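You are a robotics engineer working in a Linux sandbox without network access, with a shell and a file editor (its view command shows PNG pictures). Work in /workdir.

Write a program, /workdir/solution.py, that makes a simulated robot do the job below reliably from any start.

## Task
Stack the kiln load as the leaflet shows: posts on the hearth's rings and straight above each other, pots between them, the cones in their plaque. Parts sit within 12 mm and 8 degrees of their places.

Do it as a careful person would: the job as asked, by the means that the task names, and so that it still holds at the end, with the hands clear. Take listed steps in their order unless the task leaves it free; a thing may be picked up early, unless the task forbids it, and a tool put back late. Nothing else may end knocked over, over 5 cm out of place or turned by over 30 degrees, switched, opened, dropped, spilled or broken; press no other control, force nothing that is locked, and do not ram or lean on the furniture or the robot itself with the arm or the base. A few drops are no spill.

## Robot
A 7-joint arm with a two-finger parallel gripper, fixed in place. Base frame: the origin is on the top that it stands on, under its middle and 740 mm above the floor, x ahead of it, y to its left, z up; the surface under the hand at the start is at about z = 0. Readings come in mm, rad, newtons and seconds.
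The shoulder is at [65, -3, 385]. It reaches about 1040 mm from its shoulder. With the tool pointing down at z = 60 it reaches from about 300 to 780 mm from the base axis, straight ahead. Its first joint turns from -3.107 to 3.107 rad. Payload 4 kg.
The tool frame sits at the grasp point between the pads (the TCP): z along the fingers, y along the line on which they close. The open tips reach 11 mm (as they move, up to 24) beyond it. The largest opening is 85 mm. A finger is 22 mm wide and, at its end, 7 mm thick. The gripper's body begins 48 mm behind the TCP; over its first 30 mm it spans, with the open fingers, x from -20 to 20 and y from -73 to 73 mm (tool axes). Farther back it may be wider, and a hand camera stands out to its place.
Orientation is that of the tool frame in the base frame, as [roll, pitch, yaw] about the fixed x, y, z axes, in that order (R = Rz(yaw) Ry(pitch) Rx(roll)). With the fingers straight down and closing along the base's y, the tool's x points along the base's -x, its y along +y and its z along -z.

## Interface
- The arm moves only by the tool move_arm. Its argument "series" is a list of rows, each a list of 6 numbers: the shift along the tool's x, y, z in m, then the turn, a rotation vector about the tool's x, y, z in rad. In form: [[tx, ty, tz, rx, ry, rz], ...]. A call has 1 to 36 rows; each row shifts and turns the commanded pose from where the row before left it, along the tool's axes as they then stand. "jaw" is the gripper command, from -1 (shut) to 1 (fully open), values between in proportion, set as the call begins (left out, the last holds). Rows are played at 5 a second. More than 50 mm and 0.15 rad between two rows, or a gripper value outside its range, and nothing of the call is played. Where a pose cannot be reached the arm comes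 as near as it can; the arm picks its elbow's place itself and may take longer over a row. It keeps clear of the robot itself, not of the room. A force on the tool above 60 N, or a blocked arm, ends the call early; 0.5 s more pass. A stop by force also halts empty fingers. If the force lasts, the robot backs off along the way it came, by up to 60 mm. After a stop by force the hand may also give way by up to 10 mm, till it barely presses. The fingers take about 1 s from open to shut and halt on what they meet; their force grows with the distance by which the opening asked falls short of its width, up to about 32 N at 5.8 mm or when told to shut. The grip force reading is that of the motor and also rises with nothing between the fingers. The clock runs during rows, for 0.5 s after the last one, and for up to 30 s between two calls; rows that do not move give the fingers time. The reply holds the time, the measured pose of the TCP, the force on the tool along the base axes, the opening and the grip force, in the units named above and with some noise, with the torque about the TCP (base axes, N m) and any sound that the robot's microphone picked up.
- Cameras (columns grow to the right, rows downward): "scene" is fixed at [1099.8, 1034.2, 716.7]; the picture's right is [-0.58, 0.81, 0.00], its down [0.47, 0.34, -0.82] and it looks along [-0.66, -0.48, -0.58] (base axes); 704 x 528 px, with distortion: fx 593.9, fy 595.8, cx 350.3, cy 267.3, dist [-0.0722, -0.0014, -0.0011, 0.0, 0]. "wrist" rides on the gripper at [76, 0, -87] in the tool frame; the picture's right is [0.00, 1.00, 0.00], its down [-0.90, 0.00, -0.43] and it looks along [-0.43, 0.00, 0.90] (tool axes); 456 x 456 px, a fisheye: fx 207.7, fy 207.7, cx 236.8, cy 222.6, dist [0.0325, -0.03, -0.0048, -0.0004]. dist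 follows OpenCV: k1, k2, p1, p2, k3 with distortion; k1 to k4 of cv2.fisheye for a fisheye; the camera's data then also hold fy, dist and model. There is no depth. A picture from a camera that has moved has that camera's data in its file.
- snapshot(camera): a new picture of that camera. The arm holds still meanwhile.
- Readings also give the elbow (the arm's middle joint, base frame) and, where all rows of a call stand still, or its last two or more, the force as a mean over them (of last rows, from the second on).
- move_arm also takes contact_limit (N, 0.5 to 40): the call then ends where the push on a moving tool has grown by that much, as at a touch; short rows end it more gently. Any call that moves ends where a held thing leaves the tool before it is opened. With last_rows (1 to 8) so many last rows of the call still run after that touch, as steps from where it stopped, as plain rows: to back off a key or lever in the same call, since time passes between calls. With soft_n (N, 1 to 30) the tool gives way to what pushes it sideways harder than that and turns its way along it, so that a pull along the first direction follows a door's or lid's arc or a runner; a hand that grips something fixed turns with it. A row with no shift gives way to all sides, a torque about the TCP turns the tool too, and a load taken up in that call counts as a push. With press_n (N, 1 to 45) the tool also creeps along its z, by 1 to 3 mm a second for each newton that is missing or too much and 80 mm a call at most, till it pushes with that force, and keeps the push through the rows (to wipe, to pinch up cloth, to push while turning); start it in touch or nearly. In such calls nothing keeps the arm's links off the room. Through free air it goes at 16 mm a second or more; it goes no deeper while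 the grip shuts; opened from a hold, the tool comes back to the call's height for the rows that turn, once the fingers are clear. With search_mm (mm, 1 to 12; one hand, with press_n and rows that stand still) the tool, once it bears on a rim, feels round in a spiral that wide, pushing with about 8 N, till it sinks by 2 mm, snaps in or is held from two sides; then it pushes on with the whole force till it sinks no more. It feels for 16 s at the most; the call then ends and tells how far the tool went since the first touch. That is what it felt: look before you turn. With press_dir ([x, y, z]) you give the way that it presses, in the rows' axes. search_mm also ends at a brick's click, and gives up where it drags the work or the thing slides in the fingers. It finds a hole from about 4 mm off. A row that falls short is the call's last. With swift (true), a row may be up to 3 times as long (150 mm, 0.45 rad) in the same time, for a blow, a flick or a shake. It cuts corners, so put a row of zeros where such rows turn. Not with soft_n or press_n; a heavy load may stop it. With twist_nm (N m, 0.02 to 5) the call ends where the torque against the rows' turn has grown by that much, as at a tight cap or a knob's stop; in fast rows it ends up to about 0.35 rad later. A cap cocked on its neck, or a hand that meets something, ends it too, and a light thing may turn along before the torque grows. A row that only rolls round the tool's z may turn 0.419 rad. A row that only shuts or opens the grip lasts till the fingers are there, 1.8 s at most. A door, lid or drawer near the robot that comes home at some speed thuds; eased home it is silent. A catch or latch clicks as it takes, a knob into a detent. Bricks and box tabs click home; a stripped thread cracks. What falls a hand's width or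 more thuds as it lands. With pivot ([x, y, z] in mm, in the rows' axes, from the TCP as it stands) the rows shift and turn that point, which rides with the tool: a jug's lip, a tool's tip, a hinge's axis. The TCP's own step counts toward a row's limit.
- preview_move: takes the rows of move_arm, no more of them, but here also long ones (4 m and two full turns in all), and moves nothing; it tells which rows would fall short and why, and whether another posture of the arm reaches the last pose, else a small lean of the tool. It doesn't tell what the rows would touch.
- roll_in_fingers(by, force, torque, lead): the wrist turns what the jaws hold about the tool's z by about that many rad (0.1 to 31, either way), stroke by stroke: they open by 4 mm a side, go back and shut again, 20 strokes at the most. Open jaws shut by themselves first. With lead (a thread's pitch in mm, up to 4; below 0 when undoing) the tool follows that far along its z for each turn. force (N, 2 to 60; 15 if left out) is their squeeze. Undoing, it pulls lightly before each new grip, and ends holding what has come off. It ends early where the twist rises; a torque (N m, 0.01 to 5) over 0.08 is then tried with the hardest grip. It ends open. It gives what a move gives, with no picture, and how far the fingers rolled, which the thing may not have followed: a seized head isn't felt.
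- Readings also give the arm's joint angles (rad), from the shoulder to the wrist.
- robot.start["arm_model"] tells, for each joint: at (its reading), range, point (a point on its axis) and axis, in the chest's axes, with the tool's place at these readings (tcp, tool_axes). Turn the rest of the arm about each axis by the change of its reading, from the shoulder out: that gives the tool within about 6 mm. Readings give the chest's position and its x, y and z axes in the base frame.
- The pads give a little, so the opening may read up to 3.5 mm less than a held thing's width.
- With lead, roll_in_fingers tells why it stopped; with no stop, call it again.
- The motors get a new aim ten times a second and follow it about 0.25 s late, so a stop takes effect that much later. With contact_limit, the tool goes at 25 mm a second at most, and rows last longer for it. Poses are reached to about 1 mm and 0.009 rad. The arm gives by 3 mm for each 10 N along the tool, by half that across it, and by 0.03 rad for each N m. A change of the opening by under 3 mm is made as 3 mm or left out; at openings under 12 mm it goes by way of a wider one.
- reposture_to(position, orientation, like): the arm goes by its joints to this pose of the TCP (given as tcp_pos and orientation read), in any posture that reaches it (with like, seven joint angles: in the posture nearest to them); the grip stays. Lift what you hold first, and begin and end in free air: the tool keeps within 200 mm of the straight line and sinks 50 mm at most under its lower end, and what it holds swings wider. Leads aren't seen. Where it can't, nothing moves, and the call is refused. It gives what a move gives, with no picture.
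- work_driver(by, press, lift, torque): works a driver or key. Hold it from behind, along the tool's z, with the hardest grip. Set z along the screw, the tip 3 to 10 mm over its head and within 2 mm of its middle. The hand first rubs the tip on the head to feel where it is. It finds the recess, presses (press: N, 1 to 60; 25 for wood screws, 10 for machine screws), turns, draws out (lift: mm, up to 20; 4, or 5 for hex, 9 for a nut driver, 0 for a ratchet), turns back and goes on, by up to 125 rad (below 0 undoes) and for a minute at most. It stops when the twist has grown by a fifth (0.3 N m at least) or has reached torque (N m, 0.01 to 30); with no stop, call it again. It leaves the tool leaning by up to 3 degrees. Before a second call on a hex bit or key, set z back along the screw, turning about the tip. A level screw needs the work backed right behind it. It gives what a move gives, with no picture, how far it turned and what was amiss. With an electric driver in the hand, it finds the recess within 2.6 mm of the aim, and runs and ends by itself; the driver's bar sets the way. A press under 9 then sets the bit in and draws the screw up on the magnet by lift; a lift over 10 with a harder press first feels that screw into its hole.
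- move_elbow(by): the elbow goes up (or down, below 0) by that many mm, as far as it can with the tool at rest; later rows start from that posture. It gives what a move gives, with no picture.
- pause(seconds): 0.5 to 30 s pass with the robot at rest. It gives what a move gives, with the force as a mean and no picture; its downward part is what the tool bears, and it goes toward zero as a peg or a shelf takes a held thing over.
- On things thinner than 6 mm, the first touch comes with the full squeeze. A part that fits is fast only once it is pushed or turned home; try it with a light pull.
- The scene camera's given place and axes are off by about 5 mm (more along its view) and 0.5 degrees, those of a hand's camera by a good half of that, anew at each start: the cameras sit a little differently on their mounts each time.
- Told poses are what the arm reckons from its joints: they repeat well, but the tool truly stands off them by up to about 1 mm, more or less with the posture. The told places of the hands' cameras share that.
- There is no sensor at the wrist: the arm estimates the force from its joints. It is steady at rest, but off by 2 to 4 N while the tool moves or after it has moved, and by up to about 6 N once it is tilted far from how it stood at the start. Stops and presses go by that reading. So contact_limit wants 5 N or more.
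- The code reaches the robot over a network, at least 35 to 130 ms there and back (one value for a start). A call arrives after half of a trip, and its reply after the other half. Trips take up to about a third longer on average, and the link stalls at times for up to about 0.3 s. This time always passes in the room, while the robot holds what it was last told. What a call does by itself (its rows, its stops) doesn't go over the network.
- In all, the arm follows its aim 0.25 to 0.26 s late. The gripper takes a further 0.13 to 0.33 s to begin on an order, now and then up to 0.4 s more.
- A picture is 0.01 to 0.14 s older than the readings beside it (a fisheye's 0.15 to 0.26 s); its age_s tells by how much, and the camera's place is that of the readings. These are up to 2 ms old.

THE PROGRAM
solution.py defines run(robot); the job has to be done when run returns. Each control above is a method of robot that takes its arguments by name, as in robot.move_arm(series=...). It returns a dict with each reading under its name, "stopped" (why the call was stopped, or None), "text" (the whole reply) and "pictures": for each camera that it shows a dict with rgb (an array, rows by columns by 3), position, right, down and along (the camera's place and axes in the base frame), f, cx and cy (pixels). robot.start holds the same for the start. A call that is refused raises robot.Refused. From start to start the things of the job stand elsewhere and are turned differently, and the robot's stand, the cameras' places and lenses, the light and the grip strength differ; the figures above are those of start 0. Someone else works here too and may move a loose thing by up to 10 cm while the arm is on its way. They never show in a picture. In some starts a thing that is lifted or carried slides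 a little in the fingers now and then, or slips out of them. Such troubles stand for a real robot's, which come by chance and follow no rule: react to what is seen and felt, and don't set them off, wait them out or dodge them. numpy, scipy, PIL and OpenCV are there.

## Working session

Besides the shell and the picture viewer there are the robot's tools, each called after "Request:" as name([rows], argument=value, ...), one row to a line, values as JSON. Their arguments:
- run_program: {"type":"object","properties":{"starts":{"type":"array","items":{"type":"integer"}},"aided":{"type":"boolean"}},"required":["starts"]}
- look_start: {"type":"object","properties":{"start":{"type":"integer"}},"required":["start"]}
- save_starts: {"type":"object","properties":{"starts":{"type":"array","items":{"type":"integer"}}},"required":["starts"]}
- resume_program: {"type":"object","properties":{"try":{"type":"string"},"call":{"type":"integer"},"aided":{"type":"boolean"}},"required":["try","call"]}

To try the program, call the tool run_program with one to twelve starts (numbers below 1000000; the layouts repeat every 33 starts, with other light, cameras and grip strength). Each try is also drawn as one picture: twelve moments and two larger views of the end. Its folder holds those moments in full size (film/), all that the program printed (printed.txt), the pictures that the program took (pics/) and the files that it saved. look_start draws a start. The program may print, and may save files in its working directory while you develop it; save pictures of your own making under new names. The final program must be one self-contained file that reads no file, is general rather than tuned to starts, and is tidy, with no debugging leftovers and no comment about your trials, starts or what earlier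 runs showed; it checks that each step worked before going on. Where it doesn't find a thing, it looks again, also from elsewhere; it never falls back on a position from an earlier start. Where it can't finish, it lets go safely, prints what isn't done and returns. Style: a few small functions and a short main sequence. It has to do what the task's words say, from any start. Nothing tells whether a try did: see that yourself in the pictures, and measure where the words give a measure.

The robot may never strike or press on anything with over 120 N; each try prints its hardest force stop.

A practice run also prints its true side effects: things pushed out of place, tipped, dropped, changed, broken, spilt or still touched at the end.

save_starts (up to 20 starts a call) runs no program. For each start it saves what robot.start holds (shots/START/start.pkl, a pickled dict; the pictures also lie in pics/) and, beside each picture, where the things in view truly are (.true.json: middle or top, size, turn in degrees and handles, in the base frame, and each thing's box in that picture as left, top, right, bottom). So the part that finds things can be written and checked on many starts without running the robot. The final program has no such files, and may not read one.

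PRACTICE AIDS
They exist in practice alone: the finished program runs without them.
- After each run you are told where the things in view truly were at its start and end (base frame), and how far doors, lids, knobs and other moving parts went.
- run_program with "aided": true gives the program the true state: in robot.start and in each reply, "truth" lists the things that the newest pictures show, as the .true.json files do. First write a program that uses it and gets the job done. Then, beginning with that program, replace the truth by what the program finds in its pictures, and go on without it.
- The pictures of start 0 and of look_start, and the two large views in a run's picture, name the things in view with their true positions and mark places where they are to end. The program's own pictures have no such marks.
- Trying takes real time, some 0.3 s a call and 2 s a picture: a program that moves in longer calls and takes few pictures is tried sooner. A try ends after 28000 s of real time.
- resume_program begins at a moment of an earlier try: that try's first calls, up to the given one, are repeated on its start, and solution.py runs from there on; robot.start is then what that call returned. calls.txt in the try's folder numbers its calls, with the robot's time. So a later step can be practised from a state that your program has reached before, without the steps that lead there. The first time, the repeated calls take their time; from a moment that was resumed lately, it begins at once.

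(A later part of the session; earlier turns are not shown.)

```bash
cd /workdir; ls; cat build.sh; wc -l src/*
```

```text
build.sh
cal.py
core.py
dev.py
ed.py
kiln.py
lib.py
mk.sh
motion.py
pics
runs
shapefit.py
shots
solution.py
src
start0
tmp
#!/bin/bash
# kiln.py: for offline work; solution.py: with the recorder, or without the DEV lines if "final" is given
cat src/[a-z]_*.py src/devsay.py > kiln.py
if [ "$1" = final ]; then cat src/[a-z]_*.py | grep -v '# DEV$' > solution.py; else cat src/[a-z]_*.py src/rec.py > solution.py; fi
   67 src/a_geom.py
  171 src/b_parts.py
  299 src/c_see.py
  126 src/d_arm.py
    3 src/devsay.py
  172 src/e_plan.py
   14 src/exp_head.py
  340 src/f_job.py
   51 src/rec.py
 1243 total
```

```bash
cd /workdir; cat src/a_geom.py src/b_parts.py
```

```text
"""Stacks the kiln load as the leaflet shows. Lengths are in mm; poses are 4 x 4 matrices in the base frame."""
from contextlib import suppress
from copy import copy
from dataclasses import dataclass
from itertools import product

import cv2
import numpy as np
from numpy.linalg import inv, norm
from scipy.spatial.transform import Rotation


# ---------------------------------------------------------------- poses

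def shift(x=0.0, y=0.0, z=0.0):
    pose = np.eye(4)
    pose[:3, 3] = x, y, z
    return pose


def spin(vector):
    pose = np.eye(4)
    pose[:3, :3] = cv2.Rodrigues(np.array(vector, float))[0]
    return pose


def turn(axis, degrees):
    return spin(np.eye(3)["xyz".index(axis)] * np.radians(degrees))


def turned(pose, rotation):
    """The pose turned on the spot, about the base's axes."""
    return shift(*pose[:3, 3]) @ rotation @ shift(*-pose[:3, 3]) @ pose


def ring_of_shifts(radius):
    return [shift(*apply(turn("z", yaw), (radius, 0, 0))) for yaw in range(0, 360, 60)]


def rotvec(pose):
    return Rotation.from_matrix(pose[:3, :3]).as_rotvec()


def apply(pose, points):
    return np.asarray(points, float) @ pose[:3, :3].T + pose[:3, 3]


def unit(vectors):
    return vectors / (norm(vectors, axis=-1, keepdims=True) + 1e-12)


def aim(heading, tilt=0.0, roll=0.0):
    """The tool pointing down, its fingers tipped by tilt toward the heading, where its camera is."""
    return turn("z", heading) @ turn("y", -tilt) @ turn("x", 180) @ turn("z", roll)


def bearing(vector):
    return np.degrees(np.arctan2(vector[1], vector[0]))


def lean(pose):
    return np.degrees(np.arccos(np.clip(pose[2, 2], -1, 1)))


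def apart(a, b):
    """How far two poses differ; a degree counts as 1.5 mm."""
    return max(norm(a[:3, 3] - b[:3, 3]), 1.5 * np.degrees(norm(rotvec(inv(a) @ b))))

# ---------------------------------------------------------------- the parts

BOARD = 12.0            # top of the board that the parts stand on
BOARD_TINT = 0.23, -0.21


def lathe(*profile, sides=32, start=0.0):
    """Rings of corners, from the bottom up, for a profile of (radius, height)."""
    angles = np.radians(start + np.arange(sides) * 360 / sides)
    return np.array([np.c_[r * np.cos(angles), r * np.sin(angles), np.full(sides, z)] for r, z in profile])


def box(length, width, height):
    return lathe((0.5 ** 0.5, 0), (0.5 ** 0.5, 1), sides=4, start=45) * [length, width, height]


@dataclass(eq=False)
class Kind:
    """A part's shape, with its origin under its middle and its front toward +y."""
    name: str
    count: int
    rings: np.ndarray
    tint: tuple             # log(red / green), log(blue / green)
    repeat: float = 0.0     # the turn after which it looks the same; 0 if it is round
    mouth: float = 0.0      # a pot's inner radius
    marks: tuple = ()       # circles on its top
    leans: float = 0.0      # its tilt when it rests on an edge
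    lies: float = 0.0       # its tilt when it has fallen over

    @property
    def height(self):
        return self.rings[-1, 0, 2]

    @property
    def radius(self):
        return norm(self.rings[..., :2], axis=-1).max()

    @property
    def rim(self):
        return lathe((self.mouth, self.height))[0] if self.mouth else self.rings[-1]

    @property
    def flip(self):
        return shift(z=self.height) @ turn("x", 180)

    def fallen(self):
        """A block that looks from above as the part does when it lies with its top toward -y."""
        side = np.c_[self.rings[..., 0].max(1), self.height / 2 - self.rings[:, 0, 2], np.zeros(len(self.rings))]
        edge = np.r_[side, side[::-1] * [-1, 1, 1]]
        return Kind(self.name, self.count, np.array([edge, edge + [0, 0, -self.rings[..., 1].min()]]), self.tint, 360)


POST_PLACES = [apply(turn("z", angle), (66.5, 0, 0)) for angle in (-90, 30, 150)]
SOCKETS = [(x, 0, 0) for x in (35.7, 0, -35.7)]
CONE_SHAPE = lathe((11.7, 0), (11.7, 16), (3, 60), sides=3, start=90)

HEARTH = Kind("hearth", 1, lathe((103.5, 0), (103.5, 36), sides=6), (0.05, -0.13), 120,
              marks=[lathe((17, 36))[0] + place for place in POST_PLACES])
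LEAFLET = Kind("leaflet", 1, box(420, 2, 297), (0.03, -0.06))
TALL = Kind("tall post", 3, lathe((13, 0), (13, 60)), (0.25, -0.38), lies=90)
SHORT = Kind("short post", 3, lathe((13, 0), (13, 40)), (0.09, -0.08), lies=90)
CUP = Kind("cup", 3, lathe((16.7, 0), (19.4, 6), (22.2, 14), (23.8, 24), (24, 35), (23.7, 46)), (-0.18, 0.23),
           mouth=20, leans=30, lies=85)
DISH = Kind("dish", 3, lathe((16.5, 0), (19.7, 4), (23.1, 10), (24.5, 18), (24.7, 28)), (0.73, -0.16),
            mouth=21, leans=35, lies=80)
VASE = Kind("vase", 2, lathe((13.5, 0), (18, 6), (21.7, 14), (22.3, 22), (21.5, 30), (18.2, 38), (13.6, 46),
                             (12.4, 54), (12.7, 62)), (-0.18, -0.2), mouth=9, lies=95)
SHELF = Kind("shelf", 2, lathe((87.5, 0), (87.5, 8), sides=64), (0.19, -0.34), leans=20)
PLAQUE = Kind("plaque", 1, box(108, 34, 16), (0.05, -0.1), 180,
              marks=[lathe((12.5, 16))[0] + socket for socket in SOCKETS])
YELLOW = Kind("yellow cone", 1, CONE_SHAPE, (0.16, -0.75), 120)
ORANGE = Kind("orange cone", 1, CONE_SHAPE, (0.5, -0.65), 120)
PURPLE = Kind("purple cone", 1, CONE_SHAPE, (0.26, 0.33), 120)
CONES = [YELLOW, ORANGE, PURPLE]
PARTS = [SHELF, CUP, DISH, VASE, *CONES, PLAQUE, TALL, SHORT]


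@dataclass(eq=False)
class Thing:
    kind: Kind
    pose: np.ndarray

    @property
    def middle(self):
        return apply(self.pose, (0, 0, self.kind.height / 2))

    @property
    def corners(self):
        return apply(self.pose, self.kind.rings.reshape(-1, 3))

    @property
    def top(self):
        return self.corners[:, 2].max()

    @property
    def upright(self):
        return lean(self.pose) < 6

    @property
    def fallen(self):
        return lean(self.pose) > 60

    @property
    def inverted(self):
        return lean(self.pose) > 135

    def under(self, points, margin=0.0):
        """Whether the points lie over or under the thing."""
        return self.distance(points * [1, 1, 0] + self.middle * [0, 0, 1]) < margin

    def distance(self, points):
        """How far the points are outside the thing."""
        local, rings, half = apply(inv(self.pose), points), self.kind.rings, self.kind.height / 2
        if rings.shape[1] in (4, 6):
            sides = (rings[0] + np.roll(rings[0], 1, 0))[:, :2] / 2
            across = (local[..., :2] @ unit(sides).T - norm(sides, axis=1)).max(-1)
        else:
            radius = np.interp(local[..., 2], rings[:, 0, 2], norm(rings[:, 0, :2], axis=1))
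            across = np.hypot(local[..., 0], local[..., 1]) - radius
        along = np.abs(local[..., 2] - half) - half
        return np.hypot(np.maximum(across, 0), np.maximum(along, 0)) + np.minimum(np.maximum(across, along), 0)


def fixture(rings, pose):
    return Thing(Kind("fixture", 1, rings, (0, 0)), pose)


ROBOT_STAND = [fixture(box(220, 354, 36), shift(13, 40, 65)), fixture(lathe((29, 0), (29, 1200)), shift(-50, 173, 0)),
               fixture(lathe((55, 0), (55, 440)), shift(60, 0, 0))]
TABLE = fixture(box(4000, 4000, 100), shift(z=-100))


def ware_board(hearth):
    """The board that carries the hearth, and its two blocks for the shelves."""
    return [fixture(box(880, 330, BOARD), hearth @ shift(0, 50, -BOARD)),
            *(fixture(box(70, 70, 40), hearth @ shift(x, -20, 0)) for x in (-350, 350))]


def kiln_load(hearth):
    """The leaflet's steps: each part at its place."""
    def layer(post, pot, level):
        return ([(post, x, y, level) for x, y, _ in POST_PLACES] + [(pot, -0.79 * x, -0.79 * y, level) for x, y, _ in POST_PLACES]
                + [(SHELF, 0, 0, level + post.height)])

    places = layer(TALL, CUP, 36) + layer(SHORT, DISH, 104)
    places += [(VASE, 44.5, -27.5, 152), (VASE, -44.5, -27.5, 152), (PLAQUE, 0, 43, 152)]
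    places += [(cone, x, 43, 162) for cone, (x, _, _) in zip(CONES, SOCKETS)]
    return [Thing(kind, hearth @ shift(*place)) for kind, *place in places]


# ---------------------------------------------------------------- the hand

def tip_reach(opening):
    """How far the finger tips stand out beyond the TCP."""
    return np.sqrt(57.2 ** 2 - (opening / 2 - 5.3) ** 2) - 33.1


def hand_balls(opening):
    """The hand and wrist as balls (x, y, z, radius) in the tool frame."""
    y, z = opening / 2, tip_reach(opening)
    corner = (55 + y / 5, -77 - y / 4)
    rods = [((y + 3.5, z - 3.5), (y + 3.5, z - 34), 7.5, 3.7), ((y + 8, z - 42), (y + 25, z - 51), 6, 7.5),
            ((y + 7.5, z - 44), (13, -77), 13, 6.5), ((y + 25, z - 51), corner, 6, 8), (corner, (30, -86), 6, 10)]
    balls = [(x, side * b, c, radius) for start, end, half, radius in rods for b, c in np.linspace(start, end, 5)
             for x in (-half, 0, half) for side in (1, -1)]
    balls += [(a, b, -73, 15) for a, b in product((-18, 18), (-14, 0, 14))] + [(0, b, -92, 30) for b in (-14, 14)]
    balls += [(0, 0, c, 39) for c in range(-115, -320, -24)]
    balls += [(58, b, -158, 21) for b in (-24, 0, 24)] + [(82, 0, -99, 21), (-48, 0, -102, 22)]
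    return np.array(balls)
```

```bash
cd /workdir; cat src/c_see.py
```

```text
# ---------------------------------------------------------------- seeing

def sample(image, pixels, border=cv2.BORDER_REPLICATE):
    grid = np.atleast_3d(pixels).astype(np.float32) if pixels.ndim == 3 else pixels[None].astype(np.float32)
    values = cv2.remap(image, grid, None, cv2.INTER_LINEAR, borderMode=border)
    return values if pixels.ndim == 3 else values[0]


def edge_directions(image, noise):
    """Cosine and sine of twice the direction across the edges, fading out where there is only noise."""
    gx, gy = (cv2.Sobel(image, cv2.CV_32F, *order, scale=1 / 8) for order in ((1, 0), (0, 1)))
    xx, xy, yy = (gx * gx).sum(2), (gx * gy).sum(2), (gy * gy).sum(2)
    return np.dstack([xx - yy, 2 * xy]) / (xx + yy + noise ** 2)[..., None]


class Camera:
    """What is learnt about a camera: how it sits on its mount, and its colour cast."""

    def __init__(self):
        self.offset, self.cast = np.eye(4), np.zeros(2)


class View:
    """One picture, with the hand masked out."""

    def __init__(self, picture, camera, tool=None, opening=0.0):
        self.camera, self.fisheye, self.dist = camera, picture["model"] == "fisheye", picture["dist"]
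        self.focal, self.centre = np.array([picture["f"], picture["fy"]]), np.array([picture["cx"], picture["cy"]])
        self.told = shift(*picture["position"])
        self.told[:3, :3] = np.transpose([picture["right"], picture["down"], picture["along"]])
        light = np.log(cv2.GaussianBlur(picture["rgb"].astype(np.float32), (0, 0), 0.7) + 8)
        self.tints = cv2.GaussianBlur(light[..., ::2] - light[..., 1:2], (0, 0), 0.5)
        self.image = np.dstack([light.mean(2), 2 * self.tints])
        self.edges = edge_directions(self.image, 0.025)
        rows, columns = np.indices(self.image.shape[:2])
        self.glare = np.float32(np.clip((np.median(picture["rgb"], axis=2) - 185) / 30, 0, 1))
        self.blank = np.float32(cv2.erode(picture["rgb"].min(2), np.ones((5, 5))) > 246)
        self.clear = np.ones(rows.shape, np.float32)
        if self.fisheye:
            self.clear[np.hypot(columns - self.centre[0], rows - self.centre[1]) > len(rows) / 2 - 5] = 0
            balls = hand_balls(opening)
            centres = apply(tool, balls[balls[:, 2] > -95, :3])
            sizes = self.focal[0] * balls[balls[:, 2] > -95, 3] / norm(centres - self.pose[:3, 3], axis=1)
            for pixel, size in zip(self.project(centres), sizes):
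                cv2.circle(self.clear, [int(v) for v in pixel], int(size + 6), 0, -1)

    @property
    def pose(self):
        return self.told @ self.camera.offset

    def project(self, points):
        local = apply(inv(self.pose), points)
        k, flat = self.dist, local[..., :2]
        if self.fisheye:
            angle = np.minimum(np.arctan2(norm(flat, axis=-1), local[..., 2]), 1.4)[..., None]
            return unit(flat) * angle * np.polyval([*k[::-1], 1], angle ** 2) * self.focal + self.centre
        flat = np.clip(flat / np.maximum(local[..., 2:], 1), -1, 1)
        square = (flat ** 2).sum(-1, keepdims=True)
        return flat * np.polyval([k[1], k[0], 1], square) * self.focal + self.centre

    def below(self, level, things):
        """The view of what is below the level, with the things masked out where they stand higher."""
        view, highs = copy(self), [thing.corners[thing.corners[:, 2] > level] for thing in things if thing.top > level]
        view.clear = self.clear.copy()
        for corners in highs:
            cv2.fillConvexPoly(view.clear, cv2.convexHull(np.int32(self.project(corners).round())), 0)
        return view

    def shows(self, pixels):
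        return sample(self.clear, pixels, cv2.BORDER_CONSTANT) > 0.99

    def likeness(self, kind, pixels):
        """How well the colour at these pixels suits the kind, from 0 to 1. Glare suits every kind a little."""
        miss = sample(self.tints, pixels) - self.camera.cast - kind.tint
        along = miss @ unit(np.array(kind.tint))
        spread = 0.08 + 0.4 * norm(kind.tint)
        off = (along / spread) ** 2 + ((miss ** 2).sum(-1) - along ** 2) / (0.45 * spread) ** 2
        return np.maximum(np.exp(-off / 2), 0.4 * sample(self.glare, pixels))


def outline(thing, view):
    """Points and tangents along a thing's silhouette, its near end's edge and its marks, where the view shows them."""
    rings, eye = thing.kind.rings, apply(inv(thing.pose), view.pose[:3, 3])
    corners = rings.reshape(-1, 3)
    axes = np.linalg.svd([corners.mean(0) - eye])[2]
    rays = (corners - eye) @ axes.T
    hull = cv2.convexHull((rays[:, 1:] / rays[:, :1]).astype(np.float32) * 1000, returnPoints=False).ravel()
    keep = np.abs(hull // rings.shape[1] - np.roll(hull, 1) // rings.shape[1]) <= 1
    loops = [thing.kind.rim, *thing.kind.marks] if eye[2] > thing.kind.height else [rings[0]] * int(eye[2] < 0)
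    starts = np.vstack([corners[hull][keep], *loops])
    ways = np.vstack([corners[np.roll(hull, 1)][keep], *(np.roll(loop, 1, 0) for loop in loops)]) - starts
    pixels = view.project(apply(thing.pose, [starts, starts + ways]))
    ends = np.cumsum(norm(pixels[1] - pixels[0], axis=1) + 1e-6)
    count = int(np.clip(ends[-1] / 2, 8, 160))
    index, part = np.divmod(np.interp((np.arange(count) + 0.5) / count * ends[-1], [0, *ends], range(len(ends) + 1)), 1)
    index = index.astype(int)
    points = apply(thing.pose, starts[index] + ways[index] * part[:, None])
    pixels = view.project(points)
    normals = unit(view.project(points + unit(ways[index]) @ thing.pose[:3, :3].T) - pixels)[:, ::-1] * [1, -1]
    shown = view.shows(pixels) & (sample(view.blank, pixels) < 0.5)
    return points[shown], pixels[shown], normals[shown], shown.mean()


def edge_misses(thing, view, reach):
    """For each outline point: how many pixels the nearest edge is off, and how that changes with the point."""
    points, pixels, normals, _ = outline(thing, view)
    if len(points) < 4:
        return np.zeros((0, 3)), np.zeros((0, 3)), np.zeros(0)
    steps = np.arange(-reach - 0.75, reach + 0.8, 0.25)
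    profile = sample(view.image, pixels[:, None] + normals[:, None] * steps[:, None])
    slope = norm(profile[:, 6:] - profile[:, :-6], axis=2)
    left, mid, right = slope[:, :-2], slope[:, 1:-1], slope[:, 2:]
    peaks = np.sqrt(mid) * (mid >= left) * (mid >= right) * (mid > 0.03) * np.exp(-(steps[4:-4] / reach) ** 2)
    rows, best = np.arange(len(points)), peaks.argmax(1)
    a, b, c = left[rows, best], mid[rows, best], right[rows, best]
    misses = steps[4:-4][best] + 0.125 * (a - c) / np.minimum(a - 2 * b + c, -1e-9)
    slopes = ((view.project(points + np.eye(3)[:, None] * 0.1) - pixels) * normals).sum(2).T / 0.1
    found = peaks.max(1) > 0
    return points[found], slopes[found], misses[found]


def adjust(things, views, freedom, frame=None, camera_freedom=np.zeros(6), reaches=(6, 5, 4, 3, 2, 2, 1.5)):
    """Fits the things' outlines to the edges in the views.

    freedom tells how far each may shift (mm) and turn (rad) along the axes of the frame, by default
    the base's axes at its middle. With camera_freedom the camera's place on its mount is fitted too."""
    scales = np.r_[camera_freedom, np.tile(freedom, len(things))]
    total = np.zeros(len(scales))
    for reach in reaches:
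        frames = [shift(*thing.middle) if frame is None else frame for thing in things]
        matrix, vector = np.eye(len(scales)), -total
        for (i, thing), view in product(enumerate(things, 1), views):
            points, slopes, misses = edge_misses(thing, view, reach)
            rows = np.zeros((len(points), len(scales)))
            for column, about, sign in ((0, view.pose, -1), (6 * i, frames[i - 1], 1)):
                moments = np.cross(points - about[:3, 3], slopes)
                rows[:, column:column + 6] = sign * np.c_[slopes @ about[:3, :3], moments @ about[:3, :3]]
            weighted = (rows * scales).T / (1 + (3 * misses / reach) ** 2)
            matrix += weighted @ (rows * scales)
            vector += weighted @ misses
        step = np.linalg.solve(matrix, vector)
        total += step
        moves = [shift(*part[:3]) @ spin(part[3:]) for part in (step * scales).reshape(-1, 6)]
        views[0].camera.offset = views[0].camera.offset @ moves[0]
        for thing, about, move in zip(things, frames, moves[1:]):
            thing.pose = about @ move @ inv(about) @ thing.pose


def match(thing, views):
    """How well the views bear a thing out: by its edges, by its colour, and how much of it they show."""
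    sums = np.zeros(3)
    for view in views:
        _, pixels, normals, share = outline(thing, view)
        if share > 0.3:
            x, y = normals.T
            edges = (sample(view.edges, pixels) * np.c_[x * x - y * y, 2 * x * y]).sum(1)
            inner = view.project(thing.middle) * 0.4 + pixels * 0.6
            sums += share * np.array([edges.mean(), view.likeness(thing.kind, inner).mean(), 1])
    return (*sums[:2] / max(sums[2], 1e-6), sums[2])


def likely_places(kind, views, area, level, count):
    """Upright poses at which the views, seen from above, show the edge of the kind's top and its colour."""
    cell = 2.0 if kind.radius < 40 else 4.0
    low, high = np.array(area[0]), np.array(area[1])
    grid = low + np.dstack(np.meshgrid(*(np.arange(0, span, cell) for span in high - low)))
    yaws = np.arange(0, kind.repeat or 1, 400 / kind.radius)
    scores, weights = np.zeros((len(yaws), *grid.shape[:2])), 0.3
    for view in views:
        top, body = (view.project(np.dstack([grid, np.full(grid.shape[:2], level + part * kind.height)]))
                     for part in (1, 0.4))
        shown = view.shows(top).astype(np.float32)
        edges = edge_directions(sample(view.image, top), 0.025) * shown[..., None]
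        likeness, size = view.likeness(kind, body).astype(np.float32) * view.shows(body), 0.5 * kind.radius / cell
        blobs = cv2.GaussianBlur(likeness, (0, 0), min(size, 5)) - cv2.GaussianBlur(likeness, (0, 0), 2.2 * size)
        rims = [rim_scores(edges, apply(turn("z", yaw), kind.rim)[:, :2] / cell) for yaw in yaws]
        scores = scores + np.array([cv2.dilate(rim + blobs, np.ones((3, 3))) for rim in rims]) * shown
        weights = weights + shown
    best, poses = cv2.GaussianBlur((scores / weights).max(0), (0, 0), 1), []
    for _ in range(count):
        row, column = np.unravel_index(best.argmax(), best.shape)
        poses.append(shift(*grid[row, column], level) @ turn("z", yaws[scores[:, row, column].argmax()]))
        cv2.circle(best, (int(column), int(row)), int(max(kind.radius / 2, 20) / cell), -1, -1)
    return poses


def rim_scores(edges, polygon):
    """At each cell, how well the edge directions round it follow the polygon."""
    half = int(np.abs(polygon).max()) + 2
    template = np.zeros((2 * half + 1, 2 * half + 1, 2), np.float32)
    for a, b in zip(polygon, np.roll(polygon, 1, 0)):
        angle = 2 * np.radians(bearing(b - a) + 90)
        cv2.line(template, *(np.round([a, b]).astype(int) + half).tolist(), (np.cos(angle), np.sin(angle)))
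    template /= max(norm(template, axis=2).sum(), 30)
    return sum(cv2.filter2D(edges[..., i], -1, template[..., i], borderType=cv2.BORDER_CONSTANT) for i in (0, 1))


def freedom(kind, rise=0.0, tilt=0.0):
    """How far a standing thing may shift and turn in a fit."""
    return np.array([20, 20, rise, tilt, tilt, 0.4 if kind.repeat or tilt else 0])


def quality(thing, views):
    edges, colour, shown = match(thing, views)
    return edges * min(1.0, colour / 0.4) * min(1.0, shown / 0.5)


def best_fit(kind, poses, views, free, frame=None):
    things = [Thing(kind, pose) for pose in poses]
    for thing in things:
        adjust([thing], views, free, frame, reaches=(5, 5, 4, 3, 2, 1.5))
    return max(things, key=lambda thing: quality(thing, views))


def resting(kind, pose, floor):
    """The pose let down till the part bears on the floor, or on what that stands on."""
    points = apply(pose, np.linspace(kind.rings * [0, 0, 1], kind.rings, 5).reshape(-1, 3))
    return shift(z=(np.where(floor.under(points, -3), floor.top, floor.pose[2, 3]) - points[:, 2]).max()) @ pose


def tipped(kind, middle, yaw, tilt, floor):
    return resting(kind, shift(*middle) @ turn("z", yaw) @ turn("x", tilt) @ shift(z=-kind.height / 2), floor)


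def standing(kind, pose, views, floor):
    """The best fit of a part that stands near the pose, or that leans or is upside down if that suits the views better."""
    poses = [resting(kind, pose @ turn("z", yaw), floor) for yaw in range(0, 120 if kind in CONES else 1, 30)]
    thing = Thing(kind, resting(kind, best_fit(kind, poses, views, freedom(kind)).pose, floor))
    if not kind.leans or not 0.15 < quality(thing, views) < 0.85:
        return thing
    poses = [tipped(kind, thing.middle, yaw, kind.leans, floor) for yaw in range(0, 360, 30)]
    poses += [thing.pose @ kind.flip] * bool(kind.mouth)
    other = best_fit(kind, poses, views, freedom(kind, rise=3, tilt=0.2))
    return other if lean(other.pose) > 12 and quality(other, views) > quality(thing, views) + 0.06 else thing


def lying(kind, pose, views, floor):
    """The best fit of a part that lies about along the pose's y."""
    poses = [tipped(kind, pose[:3, 3], bearing(pose[:3, 0]) + yaw, kind.lies, floor) for yaw in (0, -15, 15, 180)]
    return best_fit(kind, poses, views, freedom(kind, rise=2, tilt=0.2))


def find_parts(kind, count, views, floors, known):
    """Up to count parts of a kind on or beside the floors, other than the things already known."""
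    def is_new(thing, others):
        return all(other.distance(thing.middle) > 3 for other in others)

    def best(least):
        chosen = []
        for thing in sorted(merit, key=merit.get, reverse=True):
            chosen += [thing] * bool(merit[thing] > least and is_new(thing, known + chosen))
        return chosen[:count]

    merit, least = {}, 0.42 if kind in CONES else 0.52
    for (shape, fit), floor in product([(kind, standing)] + [(kind.fallen(), lying)] * bool(kind.lies), floors):
        if len(best(least + 0.2)) == count:
            break
        masked = [view.below(floor.top + 0.7 * shape.height, [each for each in known if each.kind in PARTS]) for view in views]
        margin, spare = (110, 12) if floor.top < BOARD + 1 else (kind.radius + 10, 2)
        area = floor.corners.min(0)[:2] - margin, floor.corners.max(0)[:2] + margin
        for pose in likely_places(shape, masked, area, floor.top, count + spare):
            guess = Thing(shape, pose)
            if is_new(guess, known) and match(guess, masked)[1] > 0.15 and len(best(least + 0.2)) < count:
                thing = fit(kind, pose, masked, floor)
                merit[thing] = quality(thing, masked) - 0.1 * thing.fallen
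                say('      guess', kind.name, fit.__name__, thing.middle, round(lean(thing.pose)), round(quality(thing, masked), 2)) if merit[thing] > 0.3 else 0  # DEV
    return best(least)


def find_hearth(views):
    """The hearth, turned so that its board lies round it as the views show; or None."""
    places = likely_places(HEARTH, views, [(-300, -900), (1000, 900)], BOARD, 3)
    hearth = best_fit(HEARTH, [pose @ turn("z", yaw) for pose in places for yaw in (0, 60)], views, freedom(HEARTH))
    poses = [hearth.pose @ turn("z", yaw) for yaw in range(0, 360, 60)]
    boards = [ware_board(pose)[0] for pose in poses]
    for board in boards:
        adjust([board], views, freedom(HEARTH))
    edges = [match(board, views)[0] for board in boards]
    say('   board', np.array(edges), match(hearth, views)[0])  # DEV
    return Thing(HEARTH, poses[np.argmax(edges)]) if min(max(edges), match(hearth, views)[0]) > 0.35 else None


def find_leaflet(views, hearth):
    """The white sheet that leans behind the board, by its being bluer than the table round it."""
    rim = np.array([(x, 0, 0) for x in range(-200, 201, 20)] + [(x, 0, z) for x in (-210, 210) for z in range(10, 290, 14)])
    inward = np.array([(-np.sign(x), 0, 0) if z else (0, 0, 1) for x, _, z in rim]) * 10
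    stands = np.array([hearth.pose @ turn("z", yaw) @ turn("x", 30) for yaw in range(-36, 37, 4)])
    offsets = np.array([(x, y, -BOARD) for x in range(-450, 451, 15) for y in range(-330, -100, 10)])
    offsets = offsets @ hearth.pose[:3, :3].T
    scores = 0
    for view in views:
        inner, outer = (view.project((offsets[None, :, None] + np.array([apply(stand, points) for stand in stands])[:, None])
                                     .reshape(-1, len(rim), 3)) for points in (rim + inward, rim - inward))
        steps = (sample(view.image, inner) - sample(view.image, outer)) @ [0.5, -0.25, 0.5]
        scores = scores + (np.clip(steps, -0.25, 0.25) * view.shows(inner) * view.shows(outer)).sum(1)
    best = zip(*np.divmod(np.argsort(-scores)[:8], len(offsets)))
    return best_fit(LEAFLET, [shift(*offsets[j]) @ stands[i] for i, j in best], views, np.array([20, 20, 0, 0, 0, 0.2]))
```

```bash
cd /workdir; cat src/d_arm.py src/e_plan.py
```

```text
# ---------------------------------------------------------------- the arm

class Trouble(Exception):
    """A step did not work out."""


def through(poses, step):
    """Poses a row apart on straight lines through the given ones, without the first."""
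    found = []
    for a, b in zip(poses, poses[1:]):
        way, about = b[:3, 3] - a[:3, 3], rotvec(b @ inv(a))
        count = int(max(norm(way), norm(about) / 0.003) / step) + 1
        found += [shift(*part * way) @ turned(a, spin(part * about)) for part in np.arange(1, count + 1) / count]
    return found


class Arm:
    """Moves the arm, and relates its joint angles to the tool's pose."""

    def __init__(self, robot):
        self.robot, self.reading, model = robot, robot.start, robot.start["arm_model"]
        points = np.add([*model["point"], model["tcp"]], robot.start["chest position"])
        self.shoulder, self.lengths = np.r_[points[0, :2], points[1, 2]], norm(np.diff(points[1::2], axis=0), axis=1)
        self.limits = np.array(model["range"])
        self.limits[0, 1] = 1.83        # beyond this the upper arm meets the pole on its stand
        self.pose, self.shut = self.measured, False

    @property
    def measured(self):
        return shift(*self.reading["tcp_pos"]) @ spin(Rotation.from_euler("xyz", self.reading["orientation"]).as_rotvec())

    @property
    def joints(self):
        return np.array(self.reading["joint angles"])

    @property
    def width(self):
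        return self.reading["gripper_width"]

    @property
    def holding(self):
        return self.shut and self.width > 4

    def slack(self, joints):
        return np.minimum(joints - self.limits[:, 0], self.limits[:, 1] - joints).min(-1)

    def forward(self, joints):
        """The tool's poses, the elbow's and the wrist's places for rows of joint angles."""
        upper = Rotation.from_euler("ZYZ", joints[:, :3] * [1, 1, -1])
        fore = upper * Rotation.from_rotvec(joints[:, 3:4] * [0, 1, 0])
        hand = fore * Rotation.from_euler("ZYZ", joints[:, 4:] * [-1, 1, -1] + [0, 0, np.pi])
        links = [link.apply([0, 0, length]) for link, length in zip((upper, fore, hand), self.lengths)]
        elbow, wrist, tool = self.shoulder + np.cumsum(links, axis=0)
        poses = np.tile(np.eye(4), (len(joints), 1, 1))
        poses[:, :3, :3], poses[:, :3, 3] = hand.as_matrix(), tool
        return poses, elbow, wrist

    def postures(self, poses, twist=0.0):
        """Joint angles for tool poses: the elbow up but away from the pole, the fifth joint near twist."""
        a, b, c = self.lengths
        x, y, z = (wrist := poses[:, :3, 3] - c * poses[:, :3, 2] - self.shoulder).T
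        elbow = np.arccos(np.clip((x * x + y * y + z * z - a * a - b * b) / (2 * a * b), -1, 1))
        pitch = np.arctan2(np.hypot(x, y), z) - np.arctan2(b * np.sin(elbow), a + b * np.cos(elbow))
        swivel = Rotation.from_rotvec(unit(wrist) * 1.6 * np.maximum(np.arctan2(y, x) - 1.66, 0)[:, None])
        arm = np.c_[np.arctan2(y, x), pitch, 0 * x]
        upper = swivel * Rotation.from_euler("ZYZ", arm)
        arm = np.where(swivel.magnitude()[:, None] > 0, upper.as_euler("ZYZ") * [1, 1, -1], arm)
        fore = upper * Rotation.from_rotvec(elbow[:, None] * [0, 1, 0])
        fifth, sixth, seventh = (fore.inv() * Rotation.from_matrix(poses[:, :3, :3])).as_euler("ZYZ").T
        flip = np.cos(fifth + twist) < 0
        fifth, seventh = (np.angle(np.exp(1j * (np.pi * flip - angle))) for angle in (fifth, seventh - np.pi))
        return np.c_[arm, elbow, fifth, np.where(flip, -sixth, sixth), seventh]

    def play(self, poses, opening=None, **options):
        """Runs through the poses and comes to rest; tells why it was stopped, if it was."""
        steps = [inv(a) @ b for a, b in zip([self.pose] + poses, poses)]
        rows = [np.r_[step[:3, 3] / 1000, rotvec(step)].tolist() for step in steps] + [[0.0] * 6] * (1 + bool(poses))
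        if opening is not None:
            options["jaw"], self.shut = min(opening / 42.5 - 1, 1.0), opening == 0
        for first in range(0, len(rows), 36):
            self.reading = self.robot.move_arm(series=rows[first:first + 36], **options)
            if self.reading["stopped"]:
                self.pose = self.measured
                return self.reading["stopped"]
        self.pose = ([self.pose] + poses)[-1]

    def confirm(self, stopped):
        """Raises Trouble unless the arm got there. Near full stretch it needs a moment to settle."""
        if not stopped and apart(self.pose, self.measured) > 3:
            stopped = self.play([self.pose] * 3)
        if stopped or apart(self.pose, self.measured) > 8:
            self.pose = self.measured
            raise Trouble(stopped or "the arm fell short")

    def go(self, *goals, step=40.0, **options):
        """Goes straight through the goals."""
        self.confirm(self.play(through([self.pose, *goals], step), **options))

    def feel_down(self, goal):
        """Goes slowly to the goal; tells whether it met something on the way."""
        return bool(self.play(through([self.pose, goal], 1.5), contact_limit=6))

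    def swing(self, posture):
        """Goes straight by the joints to the posture, in short stretches."""
        count = int(np.abs(posture - self.joints)[:6].max() / 0.7) + 1
        for joints in np.linspace(self.joints, posture, count + 1)[1:]:
            pose = self.forward(joints[None])[0][0]
            angles = Rotation.from_matrix(pose[:3, :3]).as_euler("xyz")
            try:
                self.reading = self.robot.reposture_to(position=pose[:3, 3].tolist(), orientation=angles.tolist(),
                                                       like=joints.tolist())
                self.pose = pose
                self.confirm(self.reading["stopped"])
            except self.robot.Refused:
                say('   REFUSED hop', joints)  # DEV
                self.go(*self.forward(np.linspace(self.joints, joints, 9)[1:])[0])

    def get_ready(self):
        """Rises as far as it can, draws in clear of the pole, and takes the usual posture with the camera facing outward."""
        ready = turn("z", min(bearing(self.pose[:3, 3]), 60)) @ shift(480, 0, 390) @ aim(0)
        with suppress(Trouble):
            self.go(shift(z=max(280 - self.pose[2, 3], 0)) @ self.pose)
        self.go(shift(*(ready - self.pose)[:3, 3]) @ self.pose)
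        self.swing(self.postures(ready[None])[0])


# ---------------------------------------------------------------- planning

CARRY_LEVEL = BOARD + VASE.height       # nothing that stands loose on the board is higher
ABOVE = 30.0                            # a part is felt down from this high, as it may have slid in the fingers
# Grips: the part's width, the height on it, and how far the finger tips go beyond that.
GRIPS = {TALL: [(26, 46, 16)], SHORT: [(26, 28, 14)], CUP: [(48, 34, 14)], DISH: [(49, 22, 13)],
         VASE: [(44, 22, 12), (25, 56, 8)], PLAQUE: [(34, 11, 7)], **dict.fromkeys(CONES, [(17.5, 15, 5.3)])}


@dataclass
class Hold:
    """The tool's pose in a part's frame as the fingers close and once it hangs in them, and the fingers' widths."""
    closing: np.ndarray
    carrying: np.ndarray
    width: float
    opening: float
    release: float


def sloped(degrees):
    """A shelf resting on its far side with the gripped side raised, which keeps the knuckles off the board."""
    return shift(x=-70) @ turn("y", -degrees) @ shift(x=70)


def holds(thing):
    """The ways to grip a part. A shelf is pinched by its rim."""
    kind, found = thing.kind, []
    if kind is SHELF:
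        for roll in (90, -90):
            level = shift(85.5, 0, 4) @ aim(180, 90, roll)
            on_block = [Hold(shift(81, 0, 6) @ aim(180, tilt, roll), level, 8, 70 - tilt / 2, 42) for tilt in (62, 55)]
            found += on_block if thing.top < 100 else [Hold(sloped(3) @ level, level, 8, 36, 42)]
    else:
        tilts = (45, 60, 75) + ((90, 115, 135, -65, -90, -115) if thing.fallen else (0, 15, -15, 30, -30))
        tilts, nearer_base = ((120, 135, 150, 180, -135, -150), 8) if thing.inverted else (tilts, 0)
        for (width, height, beyond), tilt, heading in product(GRIPS[kind], tilts, (0, 180) if kind in CONES else (0,)):
            overlap = min(beyond, 6) if abs(tilt) > 40 else beyond
            tool = shift(0, 2.9 * (kind in CONES), height - nearer_base) @ aim(heading, tilt) @ shift(z=overlap - tip_reach(width))
            found.append(Hold(tool, tool, width, width + 16, width + 12))
    return found


def way_out(grasp):
    """The open hand draws back from a part, then rises to where its camera sees it well."""
    near = grasp @ shift(z=-40)
    return [near, shift(z=45) @ near]


def gaps(poses, balls, obstacles):
    """The gap between the balls and each obstacle (first axis) at each of the tool's poses; 99 if it is wide."""
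    points = (poses[..., :3, :3] @ balls[:, :3].T + poses[..., :3, 3:]).swapaxes(-1, -2)
    low, high = (pick(points.reshape(-1, 3) + sign * 65, axis=0) for pick, sign in ((np.min, -1), (np.max, 1)))
    found = np.full((len(obstacles), *poses.shape[:-2]), 99.0)
    for i, obstacle in enumerate(obstacles):
        if (obstacle.corners.max(0) > low).all() and (obstacle.corners.min(0) < high).all():
            found[i] = (obstacle.distance(points) - balls[:, 3]).min(-1)
    return found


def forearm_free(arm, postures, obstacles):
    """Whether the forearm is clear of the obstacles in each of the postures."""
    axis = np.linspace(*arm.forward(postures)[1:], 9)
    high = [obstacle for obstacle in obstacles if obstacle.top > axis[..., 2].min() - 55]
    return np.all([obstacle.distance(axis).min(0) > 55 for obstacle in high], axis=0)


def grasp_costs(arm, grasps, opening, obstacles, slide=np.eye(4)):
    """How awkward each grasp is, for the joints and for what stands round it; infinite if it won't do."""
    ways = np.array([[grasp, grasp @ shift(z=-20), *way_out(grasp), *(shift(z=rise) @ slide @ grasp for rise in (3, 25, 50))]
                     for grasp in grasps])
    postures = arm.postures(ways.reshape(-1, 4, 4))
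    slack = (arm.slack(postures) * forearm_free(arm, postures, obstacles)).reshape(len(grasps), -1).min(1)
    costs, usable = np.full(len(grasps), np.inf), slack > 0.1
    if usable.any():
        room = gaps(ways[usable], hand_balls(opening), obstacles).min(-1)
        costs[usable] = np.where(room.min(0) > 0.5, (np.maximum(14 - room, 0) ** 2).sum(0), np.inf)
    return costs + 150 * np.maximum(0.6 - slack, 0) + 25 * (1 + grasps[:, 2, 2])


def load_balls(opening, kind=None, carrying=None):
    """The hand and the part that it carries, with room for that to slide."""
    corners = apply(inv(carrying), kind.rings[:, ::max(1, kind.rings.shape[1] // 16)].reshape(-1, 3)) if kind else []
    return np.array([*hand_balls(opening), *((*corner, 0 if kind is SHELF else 10) for corner in corners)])


def steeper(pose, tilt):
    """The pose with the fingers no more than tilt from straight down."""
    excess = max(0, 180 - lean(pose) - tilt)
    return turned(pose, spin(unit(np.cross(pose[:3, 2], (0, 0, -1))) * np.radians(excess)))


def clear_over(arm, stops, twists, balls, obstacles):
    """Raises three tool poses till the joints' straight ways between them are free. Gives their postures, or None."""
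    shares = np.maximum(1 - np.abs(np.linspace(0, 2, 25)[:, None] - [0, 1, 2]), 0)
    ceiling = max(420, stops[:, 2, 3].max())
    while stops[:, 2, 3].max() <= ceiling:
        postures = arm.postures(stops, twists)
        poses, free = arm.forward(shares @ postures)[0], forearm_free(arm, shares @ postures, obstacles)
        lowest = (poses[:, 2, :3] @ balls[:, :3].T - balls[:, 3]).min(1) + poses[:, 2, 3]
        tight = (lowest < CARRY_LEVEL + 12) | (gaps(poses, balls, obstacles).min(0) < 20) | ~free
        if not tight.any():
            return postures if arm.slack(postures).min() > 0.08 else None
        stops[:, 2, 3] += 12 * shares[tight].max(0)
    return None


def route(arm, twist, start, goal, balls, obstacles):
    """A way over everything: the pose to rise to from start, and the postures that lead on to above the goal; or None."""
    first, usual = arm.postures(start[None], twist)[0], arm.postures(goal[None])[0]
    lasts = [last for last in (usual, arm.postures(goal[None], usual[4] + np.pi)[0]) if abs(last[4]) < 2.3]
    for last, tilt in product(sorted(lasts, key=lambda last: norm(last - first)), (90, 45, 0)):
        middle = steeper(arm.forward((first + last)[None] / 2)[0][0], tilt)
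        middle[:3, 3] = (start + goal)[:3, 3] / 2
        stops = np.array([start, middle, goal])
        postures = clear_over(arm, stops, np.linspace(first[4], last[4], 3), balls, obstacles)
        if postures is not None:
            return stops[0], postures
    return None


def draw_out(thing):
    """The shift that brings a part out from under the robot's stand, if it reaches under it."""
    plate, slide = ROBOT_STAND[0], np.zeros(3)
    while plate.under(thing.corners + slide, 10).any():
        slide[:2] += 5 * unit((thing.middle - plate.middle)[:2])
    return shift(*slide)


def lift_off(thing, grasp):
    return [shift(z=rise) @ draw_out(thing) @ grasp for rise in (3, 60 if thing.kind is SHELF else 25)]


@dataclass
class Move:
    """A part, how it is held, the tool's poses for taking it and letting it go, and the pose that it then has."""
    thing: Thing
    hold: Hold
    grasp: np.ndarray
    release: np.ndarray
    goal: np.ndarray


def rehearse(arm, move, scenery):
    """Whether there are ways to the part, and with it to its place."""
    thing, hold, others = move.thing, move.hold, [each for each in scenery if each is not move.thing]
    fetch = route(arm, arm.joints[4], arm.pose, way_out(move.grasp)[-1], load_balls(max(arm.width, hold.opening)), scenery)
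    return fetch and route(arm, fetch[1][-1, 4], lift_off(thing, move.grasp)[-1], shift(z=ABOVE) @ move.release,
                           load_balls(hold.width, thing.kind, hold.carrying), others)


def plan_move(arm, things, place, scenery, skip=0):
    """The least awkward move that brings one of the things to the place, or None; the best few may be skipped."""
    kind, options = place.kind, []
    step, slope = (3, sloped(4)) if kind is SHELF else (kind.repeat or 15, np.eye(4))
    turns = np.array([turn("z", yaw) for yaw in np.arange(0, 360, step)])
    sides = np.r_[turns, kind.flip @ turns] if kind in (TALL, SHORT) else turns
    for thing, hold in ((thing, hold) for thing in things for hold in holds(thing)):
        others = [each for each in scenery if each is not thing]
        grasps, releases = thing.pose @ sides @ hold.closing, place.pose @ turns @ slope @ hold.carrying
        first, last = arm.postures(grasps)[:, 6:], arm.postures(releases)[:, 6]
        costs = 2 * (np.abs(first - arm.joints[6]) + np.abs(last - first))
        costs += grasp_costs(arm, grasps, hold.opening, others, draw_out(thing))[:, None]
        if np.isfinite(costs).any():
            costs += grasp_costs(arm, releases, hold.release, others)
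        options += [(costs[i, j], Move(thing, hold, grasps[i], releases[j], place.pose @ turns[j]))
                    for i, j in np.argwhere(costs < np.inf)]
    options.sort(key=lambda option: option[0])
    ranks = np.unique(np.geomspace(1, len(options), 40).astype(int)) - 1 if options else []
    say('   options', len(options), [round(o[0]) for o in options[:3]])  # DEV
    return next((options[rank][1] for rank in np.roll(ranks, -skip) if rehearse(arm, options[rank][1], scenery)), None)
```

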